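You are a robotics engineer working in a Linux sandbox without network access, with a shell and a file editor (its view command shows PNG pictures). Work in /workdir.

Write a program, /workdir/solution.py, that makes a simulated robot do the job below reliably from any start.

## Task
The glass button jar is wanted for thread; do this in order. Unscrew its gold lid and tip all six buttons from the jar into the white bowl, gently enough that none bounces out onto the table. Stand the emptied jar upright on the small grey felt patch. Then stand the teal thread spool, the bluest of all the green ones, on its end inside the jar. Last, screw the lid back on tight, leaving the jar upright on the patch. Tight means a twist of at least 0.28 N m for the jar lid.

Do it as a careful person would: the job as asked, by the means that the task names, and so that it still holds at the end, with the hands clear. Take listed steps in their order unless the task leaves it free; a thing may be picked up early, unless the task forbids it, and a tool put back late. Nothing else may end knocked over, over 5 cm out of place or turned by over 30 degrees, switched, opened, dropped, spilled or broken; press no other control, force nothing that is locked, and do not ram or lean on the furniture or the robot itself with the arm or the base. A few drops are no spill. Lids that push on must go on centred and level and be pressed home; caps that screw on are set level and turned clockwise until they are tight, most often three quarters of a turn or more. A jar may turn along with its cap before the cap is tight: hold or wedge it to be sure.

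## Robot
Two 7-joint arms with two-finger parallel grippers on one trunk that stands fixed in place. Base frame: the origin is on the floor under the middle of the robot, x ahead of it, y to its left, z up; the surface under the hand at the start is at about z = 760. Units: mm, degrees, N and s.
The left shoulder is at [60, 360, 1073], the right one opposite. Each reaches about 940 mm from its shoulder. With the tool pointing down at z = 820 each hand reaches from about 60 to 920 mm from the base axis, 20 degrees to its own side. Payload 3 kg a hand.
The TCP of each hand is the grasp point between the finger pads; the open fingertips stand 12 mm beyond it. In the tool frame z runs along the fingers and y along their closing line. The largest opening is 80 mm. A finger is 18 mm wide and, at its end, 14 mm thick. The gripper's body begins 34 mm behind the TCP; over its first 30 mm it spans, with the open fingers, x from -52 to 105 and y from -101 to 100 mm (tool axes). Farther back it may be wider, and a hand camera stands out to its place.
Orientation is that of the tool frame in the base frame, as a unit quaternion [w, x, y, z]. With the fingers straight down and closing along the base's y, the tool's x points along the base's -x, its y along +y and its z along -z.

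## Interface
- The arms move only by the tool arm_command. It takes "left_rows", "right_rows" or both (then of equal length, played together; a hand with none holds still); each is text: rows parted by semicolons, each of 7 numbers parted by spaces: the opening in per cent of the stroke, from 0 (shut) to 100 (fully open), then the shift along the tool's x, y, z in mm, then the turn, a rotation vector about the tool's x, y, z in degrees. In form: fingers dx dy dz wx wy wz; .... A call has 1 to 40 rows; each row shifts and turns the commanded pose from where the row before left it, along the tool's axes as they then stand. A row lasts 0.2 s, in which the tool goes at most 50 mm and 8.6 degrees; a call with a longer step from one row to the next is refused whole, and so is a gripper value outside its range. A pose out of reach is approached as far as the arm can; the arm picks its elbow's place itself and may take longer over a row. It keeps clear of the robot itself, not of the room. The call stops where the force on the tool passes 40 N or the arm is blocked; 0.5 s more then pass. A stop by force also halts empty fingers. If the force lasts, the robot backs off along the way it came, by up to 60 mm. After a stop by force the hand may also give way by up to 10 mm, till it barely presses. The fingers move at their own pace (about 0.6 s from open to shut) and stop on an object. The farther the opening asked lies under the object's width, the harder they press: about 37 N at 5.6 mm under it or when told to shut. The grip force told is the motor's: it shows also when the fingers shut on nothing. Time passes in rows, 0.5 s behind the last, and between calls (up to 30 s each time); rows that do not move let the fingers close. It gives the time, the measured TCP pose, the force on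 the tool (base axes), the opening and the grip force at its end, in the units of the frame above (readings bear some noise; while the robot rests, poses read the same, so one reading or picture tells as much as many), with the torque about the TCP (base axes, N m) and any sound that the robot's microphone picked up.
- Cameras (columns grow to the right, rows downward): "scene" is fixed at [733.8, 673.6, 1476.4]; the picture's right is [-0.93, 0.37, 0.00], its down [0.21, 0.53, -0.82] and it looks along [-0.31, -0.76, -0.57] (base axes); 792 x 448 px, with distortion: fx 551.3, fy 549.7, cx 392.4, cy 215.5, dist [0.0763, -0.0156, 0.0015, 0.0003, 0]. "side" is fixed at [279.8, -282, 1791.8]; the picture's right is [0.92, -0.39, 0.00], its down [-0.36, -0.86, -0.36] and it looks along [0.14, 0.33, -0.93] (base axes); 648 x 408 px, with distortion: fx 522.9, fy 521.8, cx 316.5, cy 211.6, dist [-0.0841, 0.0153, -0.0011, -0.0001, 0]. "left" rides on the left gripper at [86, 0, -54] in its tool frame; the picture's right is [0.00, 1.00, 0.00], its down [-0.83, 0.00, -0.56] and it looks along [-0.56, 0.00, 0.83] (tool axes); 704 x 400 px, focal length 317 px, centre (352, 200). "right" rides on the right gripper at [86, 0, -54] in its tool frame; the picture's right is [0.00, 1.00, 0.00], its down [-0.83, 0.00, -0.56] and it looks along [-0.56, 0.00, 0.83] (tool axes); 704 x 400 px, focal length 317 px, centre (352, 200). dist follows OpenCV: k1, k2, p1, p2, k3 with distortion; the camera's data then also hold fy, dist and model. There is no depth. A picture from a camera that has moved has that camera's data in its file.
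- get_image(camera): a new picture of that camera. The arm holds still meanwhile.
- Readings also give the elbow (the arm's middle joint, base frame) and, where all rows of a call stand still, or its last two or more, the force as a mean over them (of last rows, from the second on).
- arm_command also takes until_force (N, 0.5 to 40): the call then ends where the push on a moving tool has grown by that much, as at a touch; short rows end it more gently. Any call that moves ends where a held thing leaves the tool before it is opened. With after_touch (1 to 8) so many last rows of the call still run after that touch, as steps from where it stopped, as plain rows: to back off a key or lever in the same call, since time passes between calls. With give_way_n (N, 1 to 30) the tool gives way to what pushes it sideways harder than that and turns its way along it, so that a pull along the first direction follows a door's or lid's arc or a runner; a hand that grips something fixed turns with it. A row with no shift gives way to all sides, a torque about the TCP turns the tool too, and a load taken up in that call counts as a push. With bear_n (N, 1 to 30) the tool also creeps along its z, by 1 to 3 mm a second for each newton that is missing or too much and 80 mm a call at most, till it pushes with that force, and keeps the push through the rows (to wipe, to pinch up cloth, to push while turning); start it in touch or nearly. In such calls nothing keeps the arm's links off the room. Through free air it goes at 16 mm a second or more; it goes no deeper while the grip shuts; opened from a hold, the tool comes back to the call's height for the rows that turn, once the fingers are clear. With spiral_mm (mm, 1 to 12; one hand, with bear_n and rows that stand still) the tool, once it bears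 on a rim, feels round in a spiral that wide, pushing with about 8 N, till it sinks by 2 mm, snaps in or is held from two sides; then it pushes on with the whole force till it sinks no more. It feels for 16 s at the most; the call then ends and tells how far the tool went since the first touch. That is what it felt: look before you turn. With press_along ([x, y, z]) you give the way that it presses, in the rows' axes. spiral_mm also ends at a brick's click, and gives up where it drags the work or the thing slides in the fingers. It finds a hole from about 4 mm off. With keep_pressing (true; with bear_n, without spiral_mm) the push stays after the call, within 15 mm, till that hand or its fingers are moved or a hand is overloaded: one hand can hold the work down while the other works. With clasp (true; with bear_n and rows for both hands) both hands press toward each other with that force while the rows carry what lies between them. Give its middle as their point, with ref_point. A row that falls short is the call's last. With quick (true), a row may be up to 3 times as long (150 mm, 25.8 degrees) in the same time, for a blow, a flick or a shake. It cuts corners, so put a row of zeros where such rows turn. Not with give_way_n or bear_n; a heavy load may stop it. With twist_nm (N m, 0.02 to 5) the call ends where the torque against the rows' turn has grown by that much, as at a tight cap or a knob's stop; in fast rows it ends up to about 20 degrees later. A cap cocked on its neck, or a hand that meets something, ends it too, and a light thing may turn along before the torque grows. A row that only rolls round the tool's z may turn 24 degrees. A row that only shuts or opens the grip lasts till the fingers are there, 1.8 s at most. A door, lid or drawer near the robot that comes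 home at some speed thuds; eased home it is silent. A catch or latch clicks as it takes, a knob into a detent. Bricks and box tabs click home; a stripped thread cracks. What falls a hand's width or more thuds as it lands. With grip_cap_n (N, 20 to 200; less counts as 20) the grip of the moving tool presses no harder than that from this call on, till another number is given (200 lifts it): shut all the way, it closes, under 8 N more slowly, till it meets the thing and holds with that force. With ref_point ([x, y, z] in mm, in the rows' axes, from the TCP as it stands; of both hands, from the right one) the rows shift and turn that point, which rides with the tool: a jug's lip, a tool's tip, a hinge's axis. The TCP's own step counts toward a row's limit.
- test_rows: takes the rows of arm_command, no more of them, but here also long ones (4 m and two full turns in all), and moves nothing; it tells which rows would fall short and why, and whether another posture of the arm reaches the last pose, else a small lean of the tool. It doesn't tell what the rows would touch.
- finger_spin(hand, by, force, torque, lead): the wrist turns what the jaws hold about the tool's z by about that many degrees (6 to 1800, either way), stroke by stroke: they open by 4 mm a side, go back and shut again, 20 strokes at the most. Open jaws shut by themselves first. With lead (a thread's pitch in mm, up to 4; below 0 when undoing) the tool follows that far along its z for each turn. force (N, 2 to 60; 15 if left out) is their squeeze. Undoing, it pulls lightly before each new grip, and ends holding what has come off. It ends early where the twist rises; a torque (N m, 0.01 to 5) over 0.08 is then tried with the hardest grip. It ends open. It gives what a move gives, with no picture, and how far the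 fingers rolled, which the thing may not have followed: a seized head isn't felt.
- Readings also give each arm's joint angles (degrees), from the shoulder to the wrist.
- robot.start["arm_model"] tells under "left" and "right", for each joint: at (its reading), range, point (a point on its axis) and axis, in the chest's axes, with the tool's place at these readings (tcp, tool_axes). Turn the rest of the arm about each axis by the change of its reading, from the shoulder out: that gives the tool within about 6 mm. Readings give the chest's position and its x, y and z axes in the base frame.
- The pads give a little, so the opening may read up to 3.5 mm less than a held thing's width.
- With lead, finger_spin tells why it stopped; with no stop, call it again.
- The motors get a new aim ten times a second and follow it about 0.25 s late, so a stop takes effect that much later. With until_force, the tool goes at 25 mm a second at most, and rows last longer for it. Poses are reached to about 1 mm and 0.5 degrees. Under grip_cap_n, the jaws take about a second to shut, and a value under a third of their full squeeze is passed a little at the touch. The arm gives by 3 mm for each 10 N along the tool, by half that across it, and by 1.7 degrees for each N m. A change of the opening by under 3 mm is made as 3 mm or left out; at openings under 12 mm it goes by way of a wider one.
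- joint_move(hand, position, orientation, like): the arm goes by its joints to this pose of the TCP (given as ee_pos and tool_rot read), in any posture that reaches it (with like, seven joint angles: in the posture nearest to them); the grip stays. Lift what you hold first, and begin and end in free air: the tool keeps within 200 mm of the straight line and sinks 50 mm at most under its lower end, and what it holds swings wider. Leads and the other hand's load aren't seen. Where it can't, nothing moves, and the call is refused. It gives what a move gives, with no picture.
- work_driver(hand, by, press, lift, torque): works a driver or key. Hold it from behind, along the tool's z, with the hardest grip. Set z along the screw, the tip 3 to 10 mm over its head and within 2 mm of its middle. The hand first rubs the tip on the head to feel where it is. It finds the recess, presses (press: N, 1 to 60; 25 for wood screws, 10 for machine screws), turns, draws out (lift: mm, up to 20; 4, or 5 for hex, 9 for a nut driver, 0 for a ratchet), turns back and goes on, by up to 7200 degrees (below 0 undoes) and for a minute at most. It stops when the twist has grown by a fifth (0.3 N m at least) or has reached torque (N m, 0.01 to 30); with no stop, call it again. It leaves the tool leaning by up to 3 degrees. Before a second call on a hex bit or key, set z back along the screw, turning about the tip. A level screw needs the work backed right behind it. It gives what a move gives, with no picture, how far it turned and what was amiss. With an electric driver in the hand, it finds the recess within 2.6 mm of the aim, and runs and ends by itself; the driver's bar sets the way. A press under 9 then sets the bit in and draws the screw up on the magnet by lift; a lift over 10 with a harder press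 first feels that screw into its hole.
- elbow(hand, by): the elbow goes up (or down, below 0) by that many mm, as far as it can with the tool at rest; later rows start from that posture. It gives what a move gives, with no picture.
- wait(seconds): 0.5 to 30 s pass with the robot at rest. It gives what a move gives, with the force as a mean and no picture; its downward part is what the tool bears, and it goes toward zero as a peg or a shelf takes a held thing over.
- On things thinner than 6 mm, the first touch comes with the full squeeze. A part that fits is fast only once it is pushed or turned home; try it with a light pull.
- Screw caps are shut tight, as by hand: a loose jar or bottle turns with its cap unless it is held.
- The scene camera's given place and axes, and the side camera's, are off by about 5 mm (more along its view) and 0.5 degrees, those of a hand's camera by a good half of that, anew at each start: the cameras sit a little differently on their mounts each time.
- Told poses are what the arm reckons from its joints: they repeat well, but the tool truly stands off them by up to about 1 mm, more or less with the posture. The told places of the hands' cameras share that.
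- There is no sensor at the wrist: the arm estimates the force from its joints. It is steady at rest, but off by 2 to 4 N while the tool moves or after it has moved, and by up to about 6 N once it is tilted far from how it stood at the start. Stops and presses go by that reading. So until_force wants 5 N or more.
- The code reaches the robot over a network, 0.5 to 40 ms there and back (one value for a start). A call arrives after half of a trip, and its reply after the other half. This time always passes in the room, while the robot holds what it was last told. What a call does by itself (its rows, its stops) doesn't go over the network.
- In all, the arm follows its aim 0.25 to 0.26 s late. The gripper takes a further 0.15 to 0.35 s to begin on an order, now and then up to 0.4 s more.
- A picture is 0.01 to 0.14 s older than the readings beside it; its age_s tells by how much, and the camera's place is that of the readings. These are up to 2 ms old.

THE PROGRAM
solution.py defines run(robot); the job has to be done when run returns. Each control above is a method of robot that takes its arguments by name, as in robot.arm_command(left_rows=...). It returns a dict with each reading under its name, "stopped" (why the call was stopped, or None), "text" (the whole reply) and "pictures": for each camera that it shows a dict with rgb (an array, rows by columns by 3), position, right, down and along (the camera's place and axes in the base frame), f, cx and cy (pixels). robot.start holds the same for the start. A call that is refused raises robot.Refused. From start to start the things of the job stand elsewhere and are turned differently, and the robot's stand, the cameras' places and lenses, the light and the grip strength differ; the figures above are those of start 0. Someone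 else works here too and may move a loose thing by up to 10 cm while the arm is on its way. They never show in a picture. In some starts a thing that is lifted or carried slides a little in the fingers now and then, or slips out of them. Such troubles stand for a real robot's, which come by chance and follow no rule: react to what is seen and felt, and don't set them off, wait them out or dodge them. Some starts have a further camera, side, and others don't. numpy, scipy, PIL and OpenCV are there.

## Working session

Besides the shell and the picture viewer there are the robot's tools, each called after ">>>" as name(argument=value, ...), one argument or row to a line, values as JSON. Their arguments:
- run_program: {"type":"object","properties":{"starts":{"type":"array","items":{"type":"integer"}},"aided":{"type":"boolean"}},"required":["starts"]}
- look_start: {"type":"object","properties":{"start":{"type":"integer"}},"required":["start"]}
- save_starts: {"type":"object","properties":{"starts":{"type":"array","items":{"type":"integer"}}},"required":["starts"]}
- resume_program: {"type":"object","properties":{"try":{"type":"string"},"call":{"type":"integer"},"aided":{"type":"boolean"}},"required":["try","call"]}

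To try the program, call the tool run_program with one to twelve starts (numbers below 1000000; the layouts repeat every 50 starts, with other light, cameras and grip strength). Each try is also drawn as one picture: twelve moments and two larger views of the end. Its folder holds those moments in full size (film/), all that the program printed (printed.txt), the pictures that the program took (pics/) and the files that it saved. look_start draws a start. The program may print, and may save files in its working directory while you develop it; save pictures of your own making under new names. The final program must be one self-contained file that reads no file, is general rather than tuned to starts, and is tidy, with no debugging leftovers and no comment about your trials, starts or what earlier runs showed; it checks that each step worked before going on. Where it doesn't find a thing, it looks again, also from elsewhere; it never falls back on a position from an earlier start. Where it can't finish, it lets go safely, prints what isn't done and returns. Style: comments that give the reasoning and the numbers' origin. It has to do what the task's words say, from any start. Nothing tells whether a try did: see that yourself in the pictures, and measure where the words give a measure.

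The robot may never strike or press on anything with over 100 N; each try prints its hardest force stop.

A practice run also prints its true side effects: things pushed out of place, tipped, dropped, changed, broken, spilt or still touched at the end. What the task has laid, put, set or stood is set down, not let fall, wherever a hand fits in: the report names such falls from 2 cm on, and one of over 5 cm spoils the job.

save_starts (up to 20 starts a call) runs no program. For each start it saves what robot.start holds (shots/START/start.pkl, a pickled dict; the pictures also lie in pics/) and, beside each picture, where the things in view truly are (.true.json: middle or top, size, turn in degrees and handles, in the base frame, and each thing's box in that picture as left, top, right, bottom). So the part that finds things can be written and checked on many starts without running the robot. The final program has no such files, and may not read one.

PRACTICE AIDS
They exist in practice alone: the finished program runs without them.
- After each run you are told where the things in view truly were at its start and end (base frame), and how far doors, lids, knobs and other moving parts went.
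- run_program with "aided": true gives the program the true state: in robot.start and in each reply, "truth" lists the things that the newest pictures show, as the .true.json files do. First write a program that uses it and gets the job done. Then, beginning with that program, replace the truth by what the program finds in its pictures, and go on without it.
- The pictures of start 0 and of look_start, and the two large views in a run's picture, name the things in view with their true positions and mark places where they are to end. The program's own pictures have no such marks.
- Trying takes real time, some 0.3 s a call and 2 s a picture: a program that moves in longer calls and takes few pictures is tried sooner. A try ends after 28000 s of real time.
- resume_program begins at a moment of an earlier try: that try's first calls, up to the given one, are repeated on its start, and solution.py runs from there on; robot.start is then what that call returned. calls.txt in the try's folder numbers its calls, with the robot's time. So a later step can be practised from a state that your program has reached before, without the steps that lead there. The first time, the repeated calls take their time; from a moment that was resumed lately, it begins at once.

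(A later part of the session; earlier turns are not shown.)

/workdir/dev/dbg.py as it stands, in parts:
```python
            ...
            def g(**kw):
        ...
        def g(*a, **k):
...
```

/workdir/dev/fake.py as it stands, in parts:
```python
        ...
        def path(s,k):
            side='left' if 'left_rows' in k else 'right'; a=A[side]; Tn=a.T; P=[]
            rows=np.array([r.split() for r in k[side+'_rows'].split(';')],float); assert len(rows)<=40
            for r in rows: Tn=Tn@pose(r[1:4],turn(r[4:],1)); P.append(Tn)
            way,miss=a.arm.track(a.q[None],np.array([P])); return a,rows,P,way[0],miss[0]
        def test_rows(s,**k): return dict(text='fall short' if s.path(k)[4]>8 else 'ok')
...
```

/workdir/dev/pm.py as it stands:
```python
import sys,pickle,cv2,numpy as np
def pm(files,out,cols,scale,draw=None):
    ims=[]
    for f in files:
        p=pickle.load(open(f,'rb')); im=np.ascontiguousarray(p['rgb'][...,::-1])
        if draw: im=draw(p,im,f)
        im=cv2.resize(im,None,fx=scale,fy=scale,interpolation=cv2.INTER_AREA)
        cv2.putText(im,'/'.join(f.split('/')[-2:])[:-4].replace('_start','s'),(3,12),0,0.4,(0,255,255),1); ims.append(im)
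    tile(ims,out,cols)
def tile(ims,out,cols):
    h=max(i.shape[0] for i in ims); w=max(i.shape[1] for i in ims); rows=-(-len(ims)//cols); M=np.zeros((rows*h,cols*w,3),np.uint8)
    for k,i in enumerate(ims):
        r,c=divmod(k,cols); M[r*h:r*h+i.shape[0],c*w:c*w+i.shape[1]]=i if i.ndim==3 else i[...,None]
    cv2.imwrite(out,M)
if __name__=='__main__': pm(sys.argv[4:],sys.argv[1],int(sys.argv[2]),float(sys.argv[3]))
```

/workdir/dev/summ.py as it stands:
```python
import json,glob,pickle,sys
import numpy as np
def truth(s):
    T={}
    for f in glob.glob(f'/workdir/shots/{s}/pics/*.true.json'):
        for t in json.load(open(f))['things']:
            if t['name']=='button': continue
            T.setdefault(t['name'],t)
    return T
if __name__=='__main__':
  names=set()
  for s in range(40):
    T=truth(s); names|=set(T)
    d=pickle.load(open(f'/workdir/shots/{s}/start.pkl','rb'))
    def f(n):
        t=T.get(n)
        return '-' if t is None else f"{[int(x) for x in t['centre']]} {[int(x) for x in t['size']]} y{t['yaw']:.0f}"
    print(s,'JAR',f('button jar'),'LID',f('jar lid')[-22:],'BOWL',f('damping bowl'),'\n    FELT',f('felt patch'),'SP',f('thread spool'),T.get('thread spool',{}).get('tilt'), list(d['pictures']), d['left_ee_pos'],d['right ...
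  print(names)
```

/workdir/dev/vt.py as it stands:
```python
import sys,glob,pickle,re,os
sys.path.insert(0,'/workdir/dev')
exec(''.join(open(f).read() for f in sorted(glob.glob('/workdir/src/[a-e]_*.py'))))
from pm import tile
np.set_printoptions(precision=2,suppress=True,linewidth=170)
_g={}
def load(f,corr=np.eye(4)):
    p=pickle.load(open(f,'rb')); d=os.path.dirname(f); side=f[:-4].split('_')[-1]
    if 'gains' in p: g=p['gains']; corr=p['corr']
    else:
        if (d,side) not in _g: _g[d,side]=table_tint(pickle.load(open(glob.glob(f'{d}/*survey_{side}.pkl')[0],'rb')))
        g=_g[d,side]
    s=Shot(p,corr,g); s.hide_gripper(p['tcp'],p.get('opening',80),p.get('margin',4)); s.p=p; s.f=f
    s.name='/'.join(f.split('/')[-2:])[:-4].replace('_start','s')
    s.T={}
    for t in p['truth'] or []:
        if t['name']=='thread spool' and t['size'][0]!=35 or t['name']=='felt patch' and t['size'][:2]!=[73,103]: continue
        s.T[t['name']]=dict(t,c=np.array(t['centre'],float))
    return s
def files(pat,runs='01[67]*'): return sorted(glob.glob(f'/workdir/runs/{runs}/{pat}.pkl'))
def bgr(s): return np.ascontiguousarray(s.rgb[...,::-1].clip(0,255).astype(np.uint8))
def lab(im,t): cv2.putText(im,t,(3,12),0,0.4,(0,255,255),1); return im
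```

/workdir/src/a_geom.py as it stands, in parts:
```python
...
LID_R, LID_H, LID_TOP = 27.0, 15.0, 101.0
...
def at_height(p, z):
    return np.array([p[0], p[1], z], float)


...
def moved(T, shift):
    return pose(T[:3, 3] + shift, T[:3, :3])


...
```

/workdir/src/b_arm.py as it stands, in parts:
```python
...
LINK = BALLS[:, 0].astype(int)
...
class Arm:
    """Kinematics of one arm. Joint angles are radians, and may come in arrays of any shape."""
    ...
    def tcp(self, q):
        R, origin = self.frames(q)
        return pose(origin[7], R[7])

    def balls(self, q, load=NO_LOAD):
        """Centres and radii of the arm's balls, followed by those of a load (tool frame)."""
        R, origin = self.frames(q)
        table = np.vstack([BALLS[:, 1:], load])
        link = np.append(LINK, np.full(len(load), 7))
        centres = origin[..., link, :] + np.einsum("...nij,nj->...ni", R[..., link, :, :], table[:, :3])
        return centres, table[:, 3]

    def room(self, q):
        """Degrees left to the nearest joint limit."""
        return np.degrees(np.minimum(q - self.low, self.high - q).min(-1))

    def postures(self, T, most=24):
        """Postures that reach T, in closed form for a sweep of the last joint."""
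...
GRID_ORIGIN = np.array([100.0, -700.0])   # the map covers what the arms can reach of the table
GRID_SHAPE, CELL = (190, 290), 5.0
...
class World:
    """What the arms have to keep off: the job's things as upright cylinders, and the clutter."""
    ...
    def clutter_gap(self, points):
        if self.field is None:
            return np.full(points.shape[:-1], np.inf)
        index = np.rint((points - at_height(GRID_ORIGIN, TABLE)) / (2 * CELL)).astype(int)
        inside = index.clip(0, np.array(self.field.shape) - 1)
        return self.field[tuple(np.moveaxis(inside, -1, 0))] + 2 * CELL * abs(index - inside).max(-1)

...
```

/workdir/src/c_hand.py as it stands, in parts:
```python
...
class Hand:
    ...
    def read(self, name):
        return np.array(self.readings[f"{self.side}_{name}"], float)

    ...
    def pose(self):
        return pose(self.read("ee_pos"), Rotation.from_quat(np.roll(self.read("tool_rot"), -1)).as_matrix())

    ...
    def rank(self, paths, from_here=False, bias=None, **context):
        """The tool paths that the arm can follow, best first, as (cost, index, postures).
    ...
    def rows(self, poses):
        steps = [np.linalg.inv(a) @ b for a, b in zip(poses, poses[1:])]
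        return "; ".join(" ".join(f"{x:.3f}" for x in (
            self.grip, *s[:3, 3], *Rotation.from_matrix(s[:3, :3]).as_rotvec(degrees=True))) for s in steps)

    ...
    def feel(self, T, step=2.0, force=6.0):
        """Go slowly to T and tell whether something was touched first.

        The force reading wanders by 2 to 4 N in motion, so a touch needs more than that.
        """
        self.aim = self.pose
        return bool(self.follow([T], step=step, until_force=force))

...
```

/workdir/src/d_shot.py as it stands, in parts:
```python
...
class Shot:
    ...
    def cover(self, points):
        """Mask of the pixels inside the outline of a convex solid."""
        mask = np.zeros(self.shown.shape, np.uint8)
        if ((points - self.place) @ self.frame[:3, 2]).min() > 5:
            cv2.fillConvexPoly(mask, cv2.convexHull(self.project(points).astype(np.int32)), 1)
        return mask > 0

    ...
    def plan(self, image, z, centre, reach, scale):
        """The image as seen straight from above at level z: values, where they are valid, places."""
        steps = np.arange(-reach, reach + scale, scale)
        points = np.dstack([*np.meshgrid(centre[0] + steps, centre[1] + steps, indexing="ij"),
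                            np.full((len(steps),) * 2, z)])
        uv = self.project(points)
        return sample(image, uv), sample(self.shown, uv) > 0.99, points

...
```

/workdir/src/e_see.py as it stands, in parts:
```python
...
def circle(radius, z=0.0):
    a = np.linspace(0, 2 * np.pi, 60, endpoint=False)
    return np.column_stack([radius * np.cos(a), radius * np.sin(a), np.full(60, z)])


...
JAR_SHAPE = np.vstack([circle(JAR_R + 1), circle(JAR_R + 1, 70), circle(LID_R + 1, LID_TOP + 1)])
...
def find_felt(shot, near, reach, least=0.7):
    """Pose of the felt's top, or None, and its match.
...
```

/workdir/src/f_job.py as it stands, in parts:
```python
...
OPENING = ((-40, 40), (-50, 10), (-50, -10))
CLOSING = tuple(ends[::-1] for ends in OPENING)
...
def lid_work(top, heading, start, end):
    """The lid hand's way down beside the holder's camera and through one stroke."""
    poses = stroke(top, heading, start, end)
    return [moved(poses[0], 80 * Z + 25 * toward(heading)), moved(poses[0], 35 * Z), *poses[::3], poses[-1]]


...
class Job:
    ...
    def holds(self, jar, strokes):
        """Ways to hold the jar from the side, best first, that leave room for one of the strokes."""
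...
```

>>> run_program(
  starts=[0,31,38],
  aided=true,
)

```text
start 0: the program ran to its end; ended at 829 s after 541 calls; force stops 0; side effects: none; picture: runs/031_start0/film.png
truly, at the start (base frame, mm): button jar middle [430.0, 71.0, 809.0], turned -178.0 degrees; damping bowl middle [607.0, -220.0, 786.0], turned -13.0 degrees; button middle [416.0, 70.0, 766.0], turned -178.0 degrees; button middle [437.0, 59.0, 766.0], turned -138.0 degrees; button middle [436.0, 83.0, 766.0], turned -98.0 degrees; button middle [424.0, 59.0, 769.0], turned -58.0 degrees; button middle [444.0, 71.0, 769.0], turned -18.0 degrees; button middle [423.0, 83.0, 769.0], turned 22.0 degrees; felt patch middle [375.0, 200.0, 761.0], turned -65.0 degrees; thread spool middle [858.0, 39.0, 778.0], turned 31.0 degrees; jar lid middle [430.0, 71.0, 854.0], turned -178.0 degrees; snap press lever middle [862.0, -310.0, 1070.0], turned to -0.0 degrees (shut 0.0, open 32.0); moss green thread spool middle [668.0, 178.0, 775.0], turned 34.0 degrees; lint roller middle [719.0, 296.0, 785.0], turned 1.0 degrees; forest green thread spool middle [696.0, 195.0, 775.0], turned 33.0 degrees; tailors chalk middle [652.0, -370.0, 763.0], turned -70.0 degrees
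truly, at the end (base frame, mm): button jar middle [377.0, 203.0, 812.0], turned -113.0 degrees; damping bowl middle [607.0, -220.0, 786.0], turned -13.0 degrees; button middle [589.0, -212.0, 776.0], turned 148.0 degrees; button middle [590.0, -222.0, 772.0], turned -57.0 degrees; button middle [605.0, -204.0, 772.0], turned 33.0 degrees; button middle [621.0, -227.0, 771.0], turned 151.0 degrees; button middle [616.0, -206.0, 769.0], turned -47.0 degrees; button middle [595.0, -215.0, 769.0], turned -1.0 degrees; felt patch middle [376.0, 203.0, 761.0], turned -65.0 degrees; thread spool middle [375.0, 204.0, 795.0], turned 146.0 degrees; jar lid middle [377.0, 203.0, 857.0], turned -100.0 degrees
truly, parts that move: snap press lever turns from 0 (shut) to 32 (open) degrees: -0 at the start, -0 to -0 on the way, -0 at the end; stitch length dial turns from -60 (shut) to 60 (open) degrees: -20 at the start, -20 to -20 on the way, -20 at the end; handwheel turns from 0 (shut) to 360 (open) degrees: -0 at the start, -0 to -0 on the way, -0 at the end; bobbin winder lever slides from 0 (shut) to 20 (open) mm: 0 at the start, 0 to 0 on the way, 0 at the end; lint roller drum turns from 0 (shut) to 360 (open) degrees: 0 at the start, 0 to 0 on the way, 0 at the end; power switch slides from 0 (shut) to 22 (open) mm: 0 at the start, 0 to 0 on the way, 0 at the end; press ram slides from 0 (shut) to 39 (open) mm: -0 at the start, -0 to -0 on the way, -0 at the end; stitch pattern dial turns from -60 (shut) to 60 (open) degrees: -60 at the start, -60 to -60 on the way, -60 at the end
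The lid is tightened to about 0.59 N m.
While leaving the jar on the felt: the felt was not found
While leaving the jar on the felt: the felt was not found
While leaving the jar on the felt: the felt was not found
While leaving the jar on the felt: the felt was not found
While leaving the jar on the felt: the felt was not found
While leaving the jar on the felt: the felt was not found
While leaving the jar on the felt: the felt was not found
While leaving the jar on the felt: the felt was not found
Not done: leaving the jar on the felt

start 31: the program ran to its end; ended at 760 s after 547 calls; force stops 8, the hardest at 61 N; side effects: none; picture: runs/031_start31/film.png
truly, at the start (base frame, mm): button jar middle [304.0, 53.0, 809.0], turned 111.0 degrees; damping bowl middle [361.0, -239.0, 786.0], turned -34.0 degrees; button middle [290.0, 55.0, 769.0], turned -129.0 degrees; button middle [313.0, 64.0, 769.0], turned -49.0 degrees; felt patch middle [424.0, 489.0, 761.0], turned -153.0 degrees; thread spool middle [758.0, 189.0, 778.0], turned 31.0 degrees; snap press lever middle [762.0, -160.0, 1070.0], turned to -0.0 degrees (shut 0.0, open 32.0); press ram middle [822.0, -160.0, 922.0], slid to -0.0 (shut 0.0, open 39.0); sticky tape roll middle [692.0, -233.0, 805.0], turned -8.0 degrees; tape dispenser middle [670.0, -230.0, 787.0], turned -8.0 degrees; moss green thread spool middle [568.0, 328.0, 775.0], turned 34.0 degrees; tailors chalk middle [552.0, -219.0, 763.0], turned -70.0 degrees; jar lid middle [304.0, 53.0, 854.0], turned 111.0 degrees; snap fastener middle [691.0, -93.0, 766.0], turned -90.0 degrees; forest green thread spool middle [596.0, 345.0, 775.0], turned 33.0 degrees; snap fastener middle [720.0, -99.0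, 766.0], turned -90.0 degrees
truly, at the end (base frame, mm): button jar middle [429.0, 474.0, 812.0], turned -173.0 degrees; damping bowl middle [361.0, -239.0, 786.0], turned -34.0 degrees; button middle [370.0, -238.0, 772.0], turned -105.0 degrees; button middle [342.0, -234.0, 769.0], turned -121.0 degrees; button middle [351.0, -223.0, 772.0], turned 8.0 degrees; button middle [373.0, -225.0, 769.0], turned -43.0 degrees; button middle [362.0, -247.0, 769.0], turned 20.0 degrees; button middle [345.0, -249.0, 772.0], turned -3.0 degrees; felt patch middle [424.0, 489.0, 761.0], turned -153.0 degrees; thread spool middle [427.0, 473.0, 795.0], turned -146.0 degrees; jar lid middle [465.0, 629.0, 767.0], turned 100.0 degrees; stitch length dial middle [644.0, 701.0, 978.0], turned to -20.0 degrees (shut -60.0, open 60.0)
truly, parts that move: snap press lever turns from 0 (shut) to 32 (open) degrees: -0 at the start, -0 to 0.3 on the way, -0 at the end; press ram slides from 0 (shut) to 39 (open) mm: -0 at the start, -0 to 0.4 on the way, 0.1 at the end; lint roller drum turns from 0 (shut) to 360 (open) degrees: 0 at the start, 0 to 0 on the way, 0 at the end; handwheel turns from 0 (shut) to 360 (open) degrees: -0 at the start, -0 to -0 on the way, -0 at the end; stitch length dial turns from -60 (shut) to 60 (open) degrees: -20 at the start, -20 to -20 on the way, -20 at the end; stitch pattern dial turns from -60 (shut) to 60 (open) degrees: -60 at the start, -60 to -60 on the way, -60 at the end; bobbin winder shaft turns from 0 (shut) to 360 (open) degrees: 0 at the start, 0 to 0 on the way, 0 at the end; power switch slides from 0 (shut) to 22 (open) mm: 0 at the start, 0 to 0 on the way, 0 at the end
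While screwing the lid on: the right arm was stopped: stopped (right hand): the force on the tool passed its limit at 40 N (the readings are from after the stop); the commanded pose is now the measured one
While screwing the lid on: the right arm was stopped: stopped (right hand): the force on the tool passed its limit at 40 N (the readings are from after the stop); the commanded pose is now the measured one
While screwing the lid on: the right arm was stopped: stopped (right hand): the force on the tool passed its limit at 61 N (the readings are from after the stop); the commanded pose is now the measured one
While screwing the lid on: the right arm was stopped: stopped (right hand): the force on the tool passed its limit at 44 N (the readings are from after the stop); the commanded pose is now the measured one
While screwing the lid on: the right arm was stopped: stopped (right hand): the force on the tool passed its limit at 50 N (the readings are from after the stop); the commanded pose is now the measured one
While screwing the lid on: the right arm was stopped: stopped (right hand): the force on the tool passed its limit at 60 N (the readings are from after the stop); the commanded pose is now the measured one
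While screwing the lid on: the right arm was stopped: stopped (right hand): the force on the tool passed its limit at 48 N (the readings are from after the stop); the commanded pose is now the measured one
While screwing the lid on: the right arm was stopped: stopped (right hand): the force on the tool passed its limit at 46 N (the readings are from after the stop); the commanded pose is now the measured one
Not done: screwing the lid on, leaving the jar on the felt

start 38: the program ran to its end; ended at 808 s after 603 calls; force stops 2, the hardest at 40 N; side effects: none; picture: runs/031_start38/film.png
truly, at the start (base frame, mm): button jar middle [281.0, 93.0, 809.0], turned 93.0 degrees; damping bowl middle [330.0, -151.0, 786.0], turned 122.0 degrees; button middle [269.0, 85.0, 766.0], turned 133.0 degrees; button middle [293.0, 87.0, 766.0], turned 173.0 degrees; button middle [269.0, 99.0, 769.0], turned -147.0 degrees; button middle [282.0, 79.0, 769.0], turned -107.0 degrees; felt patch middle [274.0, 296.0, 761.0], turned 118.0 degrees; thread spool middle [708.0, 189.0, 778.0], turned 31.0 degrees; snap press lever middle [712.0, -160.0, 1070.0], turned to -0.0 degrees (shut 0.0, open 32.0); jar lid middle [281.0, 93.0, 854.0], turned 93.0 degrees; moss green thread spool middle [518.0, 328.0, 775.0], turned 34.0 degrees; forest green thread spool middle [546.0, 345.0, 775.0], turned 33.0 degrees; lint roller middle [569.0, 446.0, 785.0], turned 1.0 degrees; forest green thread spool middle [551.0, 244.0, 775.0], turned 33.0 degrees; forest green thread spool middle [578.0, 258.0, 775.0], turned 33.0 degrees; handwheel middle [655.0, 631.0, 975.0], turned to -0.0 degrees (shut 0.0, open 360.0)
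truly, at the end (base frame, mm): button jar middle [420.0, 275.0, 809.0], turned -106.0 degrees; damping bowl middle [330.0, -151.0, 786.0], turned 122.0 degrees; button middle [330.0, -131.0, 775.0], turned -132.0 degrees; button middle [329.0, -146.0, 771.0], turned 27.0 degrees; button middle [344.0, -164.0, 772.0], turned 46.0 degrees; button middle [317.0, -137.0, 771.0], turned -164.0 degrees; button middle [342.0, -155.0, 769.0], turned 154.0 degrees; button middle [362.0, -150.0, 775.0], turned -152.0 degrees; felt patch middle [271.0, 302.0, 761.0], turned 118.0 degrees; thread spool middle [417.0, 277.0, 792.0], turned -159.0 degrees; stitch length dial middle [594.0, 701.0, 978.0], turned to -20.0 degrees (shut -60.0, open 60.0); jar lid middle [405.0, 381.0, 767.0], turned 102.0 degrees; handwheel middle [655.0, 631.0, 975.0], turned to -0.0 degrees (shut 0.0, open 360.0); linen square middle [504.0, -523.0, 773.0], its own corners [[370.0, -402.0, 773.0], [378.0, -639.0, 774.0], [621.0, -636.0, 773.0], [614.0, -399.0, 774.0]], 100% lying open; pressing mat middle [500.0, -520.0, 766.0], turned -89.0 degrees; stitch pattern dial middle [594.0, 701.0, 895.0], turned to -60.0 degrees (shut -60.0, open 60.0)
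truly, parts that move: snap press lever turns from 0 (shut) to 32 (open) degrees: -0 at the start, -0 to -0 on the way, -0 at the end; handwheel turns from 0 (shut) to 360 (open) degrees: -0 at the start, -0 to -0 on the way, -0 at the end; press ram slides from 0 (shut) to 39 (open) mm: -0 at the start, -0 to -0 on the way, 0 at the end; stitch length dial turns from -60 (shut) to 60 (open) degrees: -20 at the start, -20 to -20 on the way, -20 at the end; stitch pattern dial turns from -60 (shut) to 60 (open) degrees: -60 at the start, -60 to -60 on the way, -60 at the end; lint roller drum turns from 0 (shut) to 360 (open) degrees: 0 at the start, -6.3 to 1.9 on the way, -6.3 at the end; iron heat dial turns from 0 (shut) to 270 (open) degrees: 0 at the start, 0 to 0 on the way, 0 at the end; power switch slides from 0 (shut) to 22 (open) mm: 0 at the start, 0 to 0 on the way, 0 at the end
While standing the emptied jar on the felt: the right arm fell short
While letting go: the right arm fell short
While letting go: the right arm fell short
While letting go: the right arm fell short
While letting go: the right arm cannot get there
While letting go: the right arm cannot get there
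While letting go: the right arm cannot get there
While standing the spool in the jar: the right arm cannot get there
While letting go: the right arm fell short
While letting go: the right arm fell short
While letting go: the right arm fell short
While screwing the lid on: the lid does not sit on the neck
While screwing the lid on: the lid does not sit on the neck
While screwing the lid on: the lid does not sit on the neck
While screwing the lid on: the right arm was stopped: stopped (right hand): the force on the tool passed its limit at 40 N (the readings are from after the stop); the commanded pose is now the measured one
While screwing the lid on: the left hand met something
While screwing the lid on: the left hand met something
While screwing the lid on: the left hand met something
While screwing the lid on: the right arm was stopped: stopped (right hand): the force on the tool passed its limit at 40 N (the readings are from after the stop); the commanded pose is now the measured one
Not done: screwing the lid on, leaving the jar on the felt
```

```bash
cd /workdir; ./st 031; grep find_felt runs/031_start0/log.txt | awk '{print $1,$(NF-2),$(NF-1),$NF}' | head -14 | tr '\n' ';'; echo; n=$(grep -m1 "STOP joint_move" runs/031_start31/log.txt | awk '{print $1}'); awk -v n=$n '$1>=n-14 && $1<=n' runs/031_start31/log.txt | grep -v "fit_\|find_\|left.rank\|shot" | sed 's/  */ /g' | cut -c1-200 | grep -v "^[ ]*\[" | tail -14
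```

```text
031_start0 116:thud 149:insert_spool 153:roll_spool 174:pick_spoolF 190:pick_spoolT lean 0.04 lean 0.05 315:REFUSED 331!see_felt:the felt was not found 362!see_felt:the felt was not found 390!see_felt:the felt was not found 420!see_felt:the felt was not found 448!see_felt:the felt was not found 476!see_felt:the felt was not found 508!see_felt:the felt was not found 539!see_felt:the felt was not found | jar [377, 203, 812] t0 patch [376, 203, 761] t0 spool [375, 204, 795] t180 lid [377, 203, 857] t0
031_start31 118:thud 139:shift_jar 172:insert_spool 174:roll_spool 191:pick_spoolF 209:pick_spoolT lean 0.19 lean 0.23 270!try_travel:the right arm was stopped: stopped (right hand): the force on the tool lean 0.24 307!try_travel:the right arm was stopped: stopped (right hand): the force on the tool lean 0.36 345!try_travel:the right arm was stopped: stopped (right hand): the force on the tool lean 0.31 383!try_travel:the right arm was stopped: stopped (right hand): the force on the tool lean 0.41 421!try_travel:the right arm was stopped: stopped (right hand): the force on the tool lean 0.38 459!try_travel:the right arm was stopped: stopped (right hand): the force on the tool lean 0.44 497!try_travel:the right arm was stopped: stopped (right hand): the force on the tool lean 0.26 535!try_travel:the right arm was stopped: stopped (right hand): the force on the tool | jar [429, 474, 812] t0 patch [424, 489, 761] t0 spool [427, 473, 795] t0 lid [465, 629, 767] t0
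031_start38 115:thud 129:degrees) 129!release_jar:the right arm fell short 131:degrees) 131!release_jar:the right arm fell short 133:degrees) 133!release_jar:the right arm fell short 135:degrees) 135!release_jar:the right arm fell short 135!rest:the right arm cannot get there 135!rest:the right arm cannot get there 135!rest:the right arm cannot get there 141!rest:the right arm cannot get there 144:degrees) 144!release_jar:the right arm fell short 146:degrees) 146!release_jar:the right arm fell short 148:degrees) 148!release_jar:the right arm fell short 153:REFUSED 170:insert_spool 173:roll_spool 190:pick_spoolF 206:pick_spoolT lean 0.13 lean 0.03 284!seat_lid:the lid does not sit on the neck lean 0.17 353!seat_lid:the lid does not sit on the neck lean 0.12 418!seat_lid:the lid does not sit on the neck lean 0.29 444:shift_jar 482!try_travel:the right arm was stopped: stopped (right hand): the force on the tool lean 0.08 513!descend:the left hand met something lean 0.14 536!descend:the left hand met something lean 0.06 560!descend:the left hand met something lean 0.26 591!try_travel:the right arm was stopped: stopped (right hand): the force on the tool | jar [420, 275, 809] t0 patch [271, 302, 761] t0 spool [417, 277, 792] t0 lid [405, 380, 767] t0
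20 (None,0.55) cpu 1.9;20 100],0.76) cpu 1.9;35 0 0 100],0.59);122 0 0 100],0.67);137 0 0 100],0.74);143 0 0 100],0.72);299 110 -> (None,0.54);301 (None,0.53) cpu 1.8;303 100],0.55) cpu 1.8;305 0 0 100],0.60);310 110 -> (None,0.40);313 (None,0.40) cpu 1.8;317 (None,0.52) cpu 1.8;319 (None,0.44) cpu 1.5;
 262 369.9 take left lid T[390. 264.8 775. ] z[ 0 0 100] arr 54.00
 263 371.7 left.fingers 0 -> None opening 53.3 
 264 373.2 lid_hand_over [4]
 266 376.3 left.try_travel [-0.5 -0.3 0. 2.7 0.7 0.7 -1.9] T[429. 501. 944.8] z[ 27 -32 -91] -> True 
 266 376.3 hold_jar ([4])
 267 377.0 right.fingers 80 -> None opening 79.9 
 270 381.9 STOP joint_move stopped (right hand): the force on the tool passed its limit at 40 N (the readings are from after the stop); the commanded pose is now the measured on F [-0.9, 1.6, -0.9] [1
 270 381.9 !! try_travel the right arm was stopped: stopped (right hand): the force on the tool passed its limit at 40 N (the readings are from after the stop); the commanded pose is now the measured 
 270 381.9 !! hold_jar the right arm was stopped: stopped (right hand): the force on the tool passed its limit at 40 N (the readings are from after the stop); the commanded pose is now the measured on
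 270 381.9 !! close_jar the right arm was stopped: stopped (right hand): the force on the tool passed its limit at 40 N (the readings are from after the stop); the commanded pose is now the measured o
 270 381.9 let_go 
 270 381.9 free_left 
 270 381.9 on_neck 
 270 381.9 <on_neck -> False 
```

```bash
cd /workdir; grep "^27[0] \|^26[89] " runs/031_start31/calls.txt; cat > dev/top.py <<'E'
# python3 dev/top.py RUN CALL [CALL..]: top view of clutter map and the arm along the joint move(s) with those call numbers
exec(open('/workdir/dev/vt.py').read())
d=glob.glob(f'/workdir/runs/{sys.argv[1]}*')[0]; jms=pickle.load(open(d+'/jms.pk','rb'))
calls=[int(l.split()[0]) for l in open(d+'/calls.txt') if 'joint_move' in l][-len(jms):]
ims=[]
for c in map(int,sys.argv[2:]):
    st=max((f for f in glob.glob(d+'/state_*.st') if int(f.split('_')[-0+len(d.split('_'))].split('/')[-1])<=c),key=lambda f:int(os.path.basename(f).split('_')[1]))
    _,hands,world,start=pickle.load(open(st,'rb')); W=World(); W.__dict__.update(world)
    k=min(range(len(calls)),key=lambda i:abs(calls[i]-c)); (side,q0,q1,qo),_=jms[k]
    s0=pickle.load(open('/workdir/shots/0/start.pkl','rb')); s0.update({a:b for a,b in start.items() if b is not None})
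    arm=Arm(s0,side); oth=Arm(s0,'left' if side=='right' else 'right')
    H=(W.field==0).sum(2)*2*CELL; im=np.full((600,750,3),255,np.uint8)
    P=lambda p:(int(375-p[1]/2),int(550-p[0]/2))
    for i,j in np.argwhere(H>0):
        p=GRID_ORIGIN+2*CELL*np.array([i,j]); col=cv2.applyColorMap(np.uint8([[min(255,H[i,j]*0.7)]]),cv2.COLORMAP_JET)[0,0].tolist(); cv2.circle(im,P(p),3,col,-1)
    for n,(f,r,h) in W.things.items(): cv2.circle(im,P(f),int(r/2),(0,0,0),2)
    for a,q,col in ((oth,qo,(160,160,160)),(arm,q0,(0,160,0)),(arm,q1,(200,0,200))):
        C,R=a.balls(q)
        for p,r in zip(C,R): cv2.circle(im,P(p),int(r/2),col,1)
        cv2.putText(im,str(a.tcp(q)[:3,3].round()),P(a.tcp(q)[:3,3]),0,.4,col)
    C,R=arm.balls(np.linspace(q0,q1,20)); g=W.clutter_gap(C)-R; i=np.unravel_index(g.argmin(),g.shape)
    print(calls[k],side,np.degrees(q0).round(),np.degrees(q1).round(),'clutter gap',g.min().round(),'at',C[i].round(),'link',LINK[i[1]],'step',i[0])
    ims.append(lab(im,f'{d[14:]} {calls[k]}'))
tile(ims,'/tmp/a.png',2)
E
python3 dev/top.py 031_start31 269 270; grep -m1 "STOP joint" runs/031_start31/log.txt | cut -c190-260
```

```text
268 379.4 s joint_move
269 381.0 s joint_move
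270 381.9 s joint_move
269 right [ -4. -10.  -6. 123.  37.  90.   4.] [ 26.  15. -16. 108.  76.  79.  19.] clutter gap 171.0 at [ 651. -143. 1104.] link 7 step 18
270 right [ 24.  15. -14. 108.  75.  79.  19.] [ 57.  39. -27.  94. 114.  68.  34.] clutter gap 141.0 at [ 656. -148. 1113.] link 6 step 9
9, 1.6, -0.9] [1.7, 1.2, -1.3]
```

View /tmp/a.png

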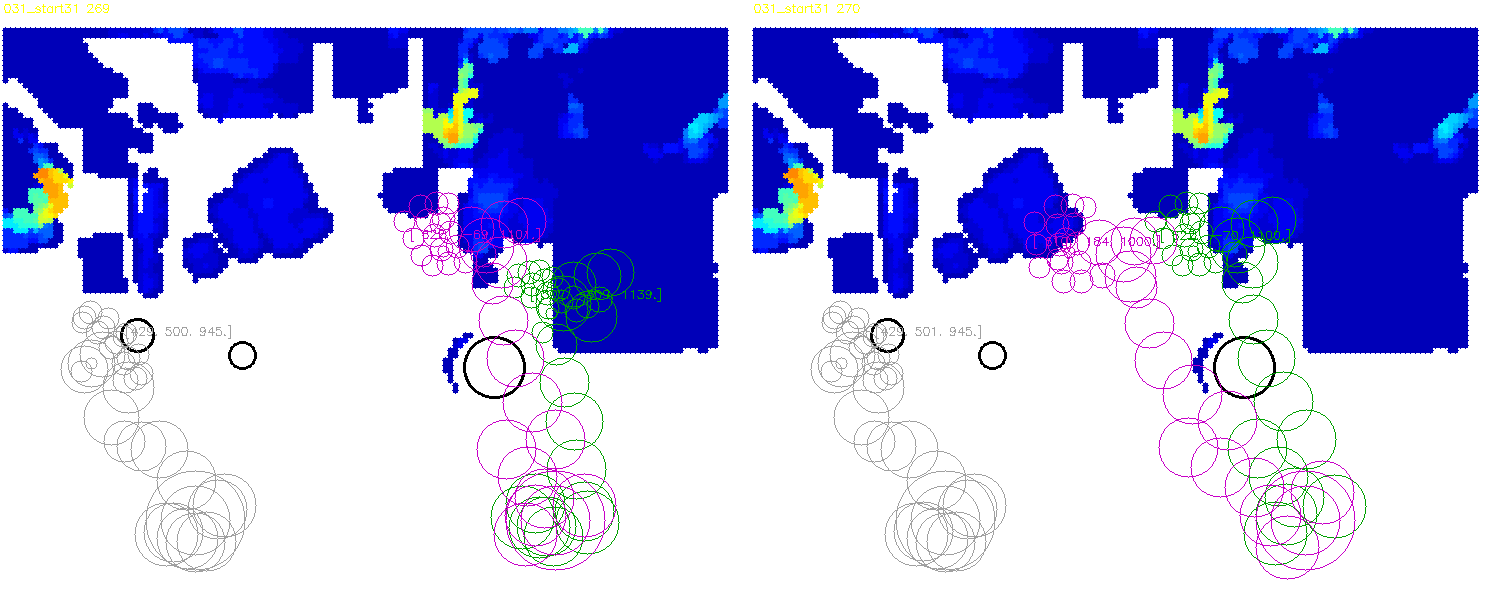

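```bash
cd /workdir; ./lg 031_start38 120 130 "fit_\|find_\|shot\|see_jar_in" | cut -c1-170| head -16; ./lg 031_start38 262 286 "shot\|find_\|fingers" | cut -c1-175; ./lg 031_start38 476 513 "fit_\|find_\|shot\|holds\|fingers\|see_\|spool" | cut -c1-130 | tail -22;  python3 dev/top.py 031_start38 482 591
```

```text
 120 190.0 <see_felt [273.1 295.5 763.] err [-0.9 -0.5] 
 121 192.5 felt_places 
 121 192.5 holds [273.1 295.5 763.] ((40,-40),(10,-50),(-10,-50))
 121 192.5 <holds -> () 
 121 192.5 holds [285.4 302.1 763.] ((40,-40),(10,-50),(-10,-50))
 121 192.5 <holds -> ([4],[4]) 
 121 192.5 <felt_places -> ([285.4 302.1 763.]) 
 121 192.5 carry_jar right ([285.4 302.1 763.])
 124 199.4 set_down right T[294.5 300.2 815.5] z[-96 26 -15]
 126 203.0 STOP arm_command stopped in row 12 (right hand): the force on the tool changed by as much as was asked; the commanded pose now lies on the 
 126 203.0 right.feel T[294.5 300.2 800.5] z[-96 26 -15] -> True T[294.8 300.7 816.5] z[-96 25 -14] 
 127 204.1 right.fingers 80 opening 80.0 
 127 204.1 <carry_jar -> True 
 127 204.1 release_jar 
 128 204.8 right.fingers 80 opening 80.0 
 129 206.5 TEXT right hand out of reach, approached as far as the arm can: row 6 (row 6: the arm is stretched; short by 13.0 mm and 0.0 degrees)
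 262 352.4 hold_jar ([4])
 268 359.9 fit_outline T[283.7 302.9 763.]  [6] 6 -> (T[284.3 303. 763.1] ,0.97) 
 270 361.3 fit_outline T[284.8 303.5 763.]  [6] 6 -> (T[284.5 303.3 762.9] ,0.93) 
 272 362.6 fit_outline T[285. 302.3 763.]  [6] 6 -> (T[284.4 302.7 763.2] ,0.95) 
 272 362.6 descend right T[281.4 297.5 816.] z[50 86 -14]
 273 365.2 right.feel T[281.4 297.5 816.] z[50 86 -14] -> False T[280.7 298.3 815.7] z[49 86 -14] 
 274 365.9 take right jar T[284.4 302.7 763.]  64
 275 367.5 lid_hand_over [4]
 276 368.2 seat_lid 
 276 368.2 see_jar_in_hand 
 277 368.2 fit_outline T[285.1 302.3 845.]  [6] 10 -> (T[283.9 303.2 845.7] z[-1 2 100],1) 
 277 368.2 <see_jar_in_hand -> . 
 280 370.9 fit_outline T[283.4 303.1 886.6]  [6] 6 -> (T[281.5 302.5 887.1] z[1 1 100],1) 
 282 371.7 fit_outline T[284.2 302.9 883.1]  [6] 6 -> (T[284.1 303.1 883.1] z[-1 1 100],1) 
 283 376.7 left.feel T[286.1 304. 863.] z[-27 -30 -92] -> False T[286.4 304.4 870.4] z[-26 -30 -92] 
 284 378.2 !! seat_lid the lid does not sit on the neck
 284 378.2 !! close_jar the lid does not sit on the neck
 284 378.2 let_go 
 284 378.2 free_left 
 284 378.2 on_neck 
 284 378.2 <on_neck -> False 
 285 379.5 put_aside left [8]
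 482 656.7 !! close_jar the right arm was stopped: stopped (right hand): the force on the tool passed its limit at 40 N (the readi
 482 656.7 let_go 
 482 656.7 free_left 
 482 656.7 on_neck 
 482 656.7 <on_neck -> False 
 483 658.0 put_aside left [8]
 484 659.5 set_down left T[405.7 381.2 775.4] z[-20 -37 -91]
 486 663.5 STOP arm_command stopped in row 13 (left hand): the force on the tool changed by as much as was asked; the commanded po
 486 663.5 left.feel T[405.7 381.2 760.4] z[-20 -37 -91] -> True T[405.8 381.3 775.2] z[-21 -36 -91] 
 489 667.0 free_right 
 494 675.5 close_jar 
 500 679.7 plan_hold ((40,-40),(10,-50),(-10,-50))
 502 680.7 <plan_hold -> [12] 
 502 680.7 pick_lid 
 512 693.6 descend left T[404.7 380.4 775.8] z[-37 -21 -91] 3
 513 695.8 STOP arm_command stopped in row 7 (left hand): the force on the tool changed by as much as was asked; the commanded pos
 513 695.8 left.feel T[404.7 380.4 775.8] z[-37 -21 -91] -> True T[405.9 380.8 779.4] z[-36 -21 -91] 
 513 695.8 !! descend the left hand met something
 513 695.8 !! pick_lid the left hand met something
 513 695.8 !! close_jar the left hand met something
 513 695.8 let_go 
 513 695.8 free_left 
481 right [-15. -35. -10. 137.  -7. 102.  -2.] [ 12. -10.  -3. 129. -44.  93. -11.] clutter gap 184.0 at [  60. -360.  813.] link 0 step 0
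590 right [-34. -34.   5. 137.  -2. 102. -11.] [ -1. -10.   8. 129. -41.  92. -17.] clutter gap 184.0 at [  60. -360.  813.] link 0 step 0
```

View /tmp/a.png

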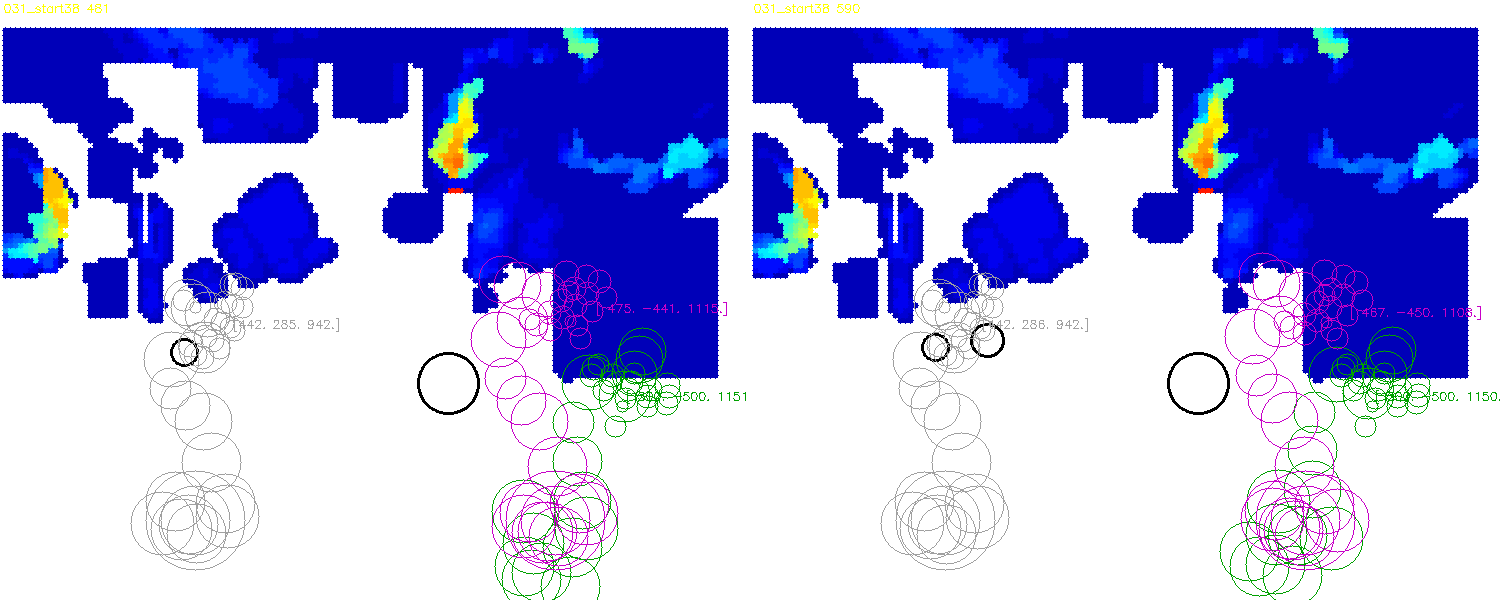

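```bash
cd /workdir; cat > /tmp/x3.py <<'E'
def EXTRA(job, robot):
    left = job.left
    print(np.degrees(left.q), np.degrees(job.right.q))
    a, ra = left.arm.balls(left.q); b, rb = job.right.arm.balls(job.right.q)
    G = cdist(a, b) - ra[:, None] - rb; i = np.unravel_index(G.argmin(), G.shape); print(G.min(), i, LINK[i[0]], LINK[i[1]], left.arm.room(left.q[None]))
    left.aim = left.pose
    print(left.pose[:3, 3], robot.test_rows(left_rows=left.rows([left.pose, moved(left.pose, -21 * Z)]))['text'][:300])
    left.grip = 0
    left.feel(moved(left.pose, -21 * Z), step=1, force=5); print(DBG['last']['text'][:900])
E
ls runs/031_start38/*.st | tr '\n' ' ' | sed 's/runs.031_start38.//g'; grep -n "^28[1-4] " runs/031_start38/calls.txt;  ./mk d $(ls runs/031_start38/state_2*close_jar.st | head -1) x /tmp/x3.py
```

```text
state_0_survey.st state_100_pour.st state_118_check_empty.st state_135_check_empty.st state_141_spool_to_jar.st state_155_spool_to_jar.st state_239_close_jar.st state_304_close_jar.st state_372_close_jar.st state_436_close_jar.st state_494_close_jar.st state_49_open_jar.st state_518_close_jar.st state_541_close_jar.st state_565_close_jar.st 281:281 371.7 s get_image
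282:282 376.7 s arm_command
283:283 378.2 s arm_command
284:284 379.5 s arm_command
2104 solution.py
```

>>> resume_program(
  try="runs/031_start38",
  call=281,
)

```text
start 38: the program ran to its end; ended at 377 s after 2 calls; force stops 0; side effects: button jar is still touched; button jar/cap is still touched; picture: runs/032_start38/film.png
truly, at the start (base frame, mm): button jar middle [281.0, 93.0, 809.0], turned 93.0 degrees; damping bowl middle [330.0, -151.0, 786.0], turned 122.0 degrees; button middle [269.0, 85.0, 766.0], turned 133.0 degrees; button middle [293.0, 87.0, 766.0], turned 173.0 degrees; button middle [269.0, 99.0, 769.0], turned -147.0 degrees; button middle [282.0, 79.0, 769.0], turned -107.0 degrees; felt patch middle [274.0, 296.0, 761.0], turned 118.0 degrees; thread spool middle [708.0, 189.0, 778.0], turned 31.0 degrees; snap press lever middle [712.0, -160.0, 1070.0], turned to -0.0 degrees (shut 0.0, open 32.0); jar lid middle [281.0, 93.0, 854.0], turned 93.0 degrees; moss green thread spool middle [518.0, 328.0, 775.0], turned 34.0 degrees; forest green thread spool middle [546.0, 345.0, 775.0], turned 33.0 degrees; lint roller middle [569.0, 446.0, 785.0], turned 1.0 degrees; forest green thread spool middle [551.0, 244.0, 775.0], turned 33.0 degrees; forest green thread spool middle [578.0, 258.0, 775.0], turned 33.0 degrees; handwheel middle [655.0, 631.0, 975.0], turned to -0.0 degrees (shut 0.0, open 360.0)
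truly, at the end (base frame, mm): button jar middle [285.0, 304.0, 812.0], turned -91.0 degrees; damping bowl middle [330.0, -151.0, 786.0], turned 122.0 degrees; button middle [330.0, -131.0, 775.0], turned -132.0 degrees; button middle [329.0, -146.0, 771.0], turned 27.0 degrees; button middle [344.0, -164.0, 772.0], turned 46.0 degrees; button middle [317.0, -137.0, 771.0], turned -164.0 degrees; button middle [342.0, -155.0, 769.0], turned 154.0 degrees; button middle [362.0, -150.0, 775.0], turned -152.0 degrees; felt patch middle [273.0, 300.0, 761.0], turned 119.0 degrees; thread spool middle [284.0, 304.0, 795.0], turned -146.0 degrees; jar lid middle [286.0, 304.0, 866.0], turned -178.0 degrees; moss green thread spool middle [518.0, 328.0, 775.0], turned 34.0 degrees; forest green thread spool middle [546.0, 345.0, 775.0], turned 33.0 degrees; forest green thread spool middle [551.0, 244.0, 775.0], turned 33.0 degrees; forest green thread spool middle [578.0, 258.0, 775.0], turned 33.0 degrees; lint roller middle [569.0, 446.0, 785.0], turned 1.0 degrees
truly, parts that move: snap press lever turns from 0 (shut) to 32 (open) degrees: -0 at the start, -0 to -0 on the way, -0 at the end; handwheel turns from 0 (shut) to 360 (open) degrees: -0 at the start, -0 to -0 on the way, -0 at the end; press ram slides from 0 (shut) to 39 (open) mm: -0 at the start, -0 to -0 on the way, -0 at the end; stitch length dial turns from -60 (shut) to 60 (open) degrees: -20 at the start, -20 to -20 on the way, -20 at the end; stitch pattern dial turns from -60 (shut) to 60 (open) degrees: -60 at the start, -60 to -60 on the way, -60 at the end; lint roller drum turns from 0 (shut) to 360 (open) degrees: 0 at the start, 0 to 0 on the way, 0 at the end
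[ 56.2 -58.7 -79.3 173.2 -47.8  59.9 -95.4] [ 100.8   47.   -25.8  112.5 -156.6   53.4    8.2]
18.67810489364527 (np.int64(0), np.int64(20)) 0 7 [0.8]
[285.9 304.3 884.2] left hand would fall short: row 1 (row 1: the arm would meet the robot's body; short by 20.0 mm and 0.0 degrees; another posture of the arm reaches the last pose)
t: 377.3
left_ee_pos: [286.4, 304.4, 874.7]
left_tool_rot: [0.084, 0.886, 0.414, -0.189]
left_force: [-1.2, 0.6, -1.9]
left_moment: [-0.33, 0.03, 0.11]
left_opening: 52.8
left_grip_force: 31.0
left_joint angles: [56.8, -54.2, -80.0, 173.6, -46.6, 55.6, -97.4]
left_elbow: [-7.9, 612.1, 1268.9]
right_ee_pos: [281.0, 297.2, 815.8]
right_tool_rot: [-0.327, 0.654, 0.377, 0.569]
right_force: [-7.8, 2.5, -0.8]
right_moment: [0.07, -0.18, -1.06]
right_opening: 63.3
right_grip_force: 30.7
right_joint angles: [100.8, 47.0, -25.8, 112.5, -156.6, 53.4, 8.2]
right_elbow: [43.2, -76.0, 1234.0]
left joints allow a turn about the tool's z of: [0.0, -210.0]
chest position: [-0.1, -0.1, 1073.0]
chest axes: [[1.0, 0.0, 0.0], [0.0, 1.0, 0.0], [0.0, 0.0, 1.0]]
```

```bash
cd /workdir; cat > dev/hc.py <<'E'
import sys,glob,pickle,json
exec(''.join(open(f).read() for f in sorted(glob.glob('/workdir/src/*.py'))))
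sys.path.insert(0,'/workdir/dev'); from summ import truth
np.set_printoptions(precision=1,suppress=True,linewidth=170)
def one(n):
    class R: start=pickle.load(open(f'/workdir/shots/{n}/start.pkl','rb'))
    j=Job(R); T=truth(n); out=[]
    for nm,key,st in (('jar','button jar',OPENING),('felt','felt patch',CLOSING)):
        t=T[key]; c=t[0] if isinstance(t,(list,tuple)) else t
        p=at_height(c['centre'] if isinstance(c,dict) else c,760)
        H=j.holds(p,st)
        if not H: out.append(f'{nm} {p[:2].round()} -'); continue
        h=H[0]; w=j.left.rank([lid_work(p+LID_TOP*Z,h.heading,*h.ends)],skip=('jar',),other_q=h.postures[-1],paired=True)[0]
        C,r=j.left.arm.balls(w[2]); own=(np.linalg.norm(C[:,LINK>=6,None]-C[:,None,LINK<=3],axis=-1)-r[LINK<=3]-r[LINK>=6][:,None]).min()
        out.append(f'{nm} {p[:2].round()} c{h.cost:.0f} h{h.heading} {abs(h.ends[0]-h.ends[1])} room {j.left.arm.room(w[2]).min():.0f}/{j.right.arm.room(h.postures).min():.0f} own {own:.0f}')
    return n,out,[j.holds(at_height((truth(n)[k]['centre']),760),s)[:1] for k,s in ()]
from multiprocessing import Pool
with Pool(2) as p:
    R=p.map(one,range(40))
import re
for k in (0,1):
    L=sorted(((float((re.findall(r' c(\d+)',o[k]) or [99])[0]),n,o[k]) for n,o,_ in R),reverse=True)
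    for c,n,o in L[:9 if k else 5]: print(n,o)
    print('rest',[int(c) for c,_,_ in L[5:]])
E
sed -n '/def truth/,/^$/p' dev/summ.py | head -12; python3 dev/hc.py 2>&1 | tail -22
```

```text
def truth(s):
    T={}
    for f in glob.glob(f'/workdir/shots/{s}/pics/*.true.json'):
        for t in json.load(open(f))['things']:
            if t['name']=='button': continue
            T.setdefault(t['name'],t)
    return T
if __name__=='__main__':
  names=set()
  for s in range(40):
    T=truth(s); names|=set(T)
    d=pickle.load(open(f'/workdir/shots/{s}/start.pkl','rb'))
16 jar [300. 230.] c8 h30 60 room 5/36 own 111
22 jar [306. 187.] c5 h20 80 room 4/41 own 116
10 jar [267. 134.] c5 h0 80 room 7/49 own 125
39 jar [366. -73.] c4 h-50 80 room 18/50 own 284
24 jar [325. 137.] c4 h10 80 room 14/40 own 141
rest [4, 4, 4, 3, 3, 3, 3, 3, 3, 3, 3, 3, 3, 3, 2, 2, 2, 2, 2, 2, 2, 2, 2, 2, 2, 2, 2, 2, 2, 2, 2, 2, 2, 2, 2]
39 felt [465. 509.] -
38 felt [274. 296.] -
31 felt [424. 489.] -
32 felt [278. 319.] c17 h60 40 room 3/9 own 50
16 felt [301. 336.] c14 h60 40 room 3/8 own 81
13 felt [308. 337.] c13 h60 40 room 3/8 own 100
33 felt [308. 248.] c8 h40 60 room 4/22 own 104
21 felt [328. 460.] c8 h90 60 room 5/20 own 112
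1 felt [336. 448.] c8 h90 60 room 5/21 own 113
rest [13, 8, 8, 8, 7, 7, 7, 6, 5, 5, 5, 4, 4, 3, 3, 3, 3, 3, 3, 3, 3, 3, 3, 3, 3, 3, 3, 3, 3, 3, 3, 3, 2, 2, 2]
```

```bash
cd /workdir; cat > /tmp/a.py <<'E'
exec(open('/workdir/dev/vt.py').read())
ims=[]
for f in files('*see_felt*','031_start0')[:9]+files('*see_felt*','031_start3[18]')[:8]:
    s=load(f)
    if 'felt patch' not in s.T: continue
    c=at_height(s.T['felt patch']['c'],760)
    if 'button jar' in s.T and s.T['button jar']['c'][2]<816: s.shown[s.cover(JAR_SHAPE+s.T['button jar']['c']-49*Z)]=0
    T,m=find_felt(s,c,110,0.35)
    print(s.name[4:-14],'%.2f'%m,end='; ')
    if m<0.62:
        v,valid,_=s.plan(s.rgb,763,c,90,0.6); v[~valid]*=0.5; ims.append(lab(np.ascontiguousarray(v[...,::-1].clip(0,255).astype(np.uint8)),s.name[4:-14]+' %.2f'%m))
tile(ims[:8],'/tmp/a.png',4)
E
python3 /tmp/a.py
```

```text
0/035 0.61; 0/122 0.71; 0/137 0.69; 0/143 0.68; 0/299 0.76; 0/301 0.74; 0/303 0.69; 0/305 0.71; 0/310 0.43; 31/035 0.71; 31/123 0.68; 31/137 0.75; 31/158 0.67; 31/166 0.75; 38/032 0.75; 38/120 0.77; 38/137 0.74; 
```

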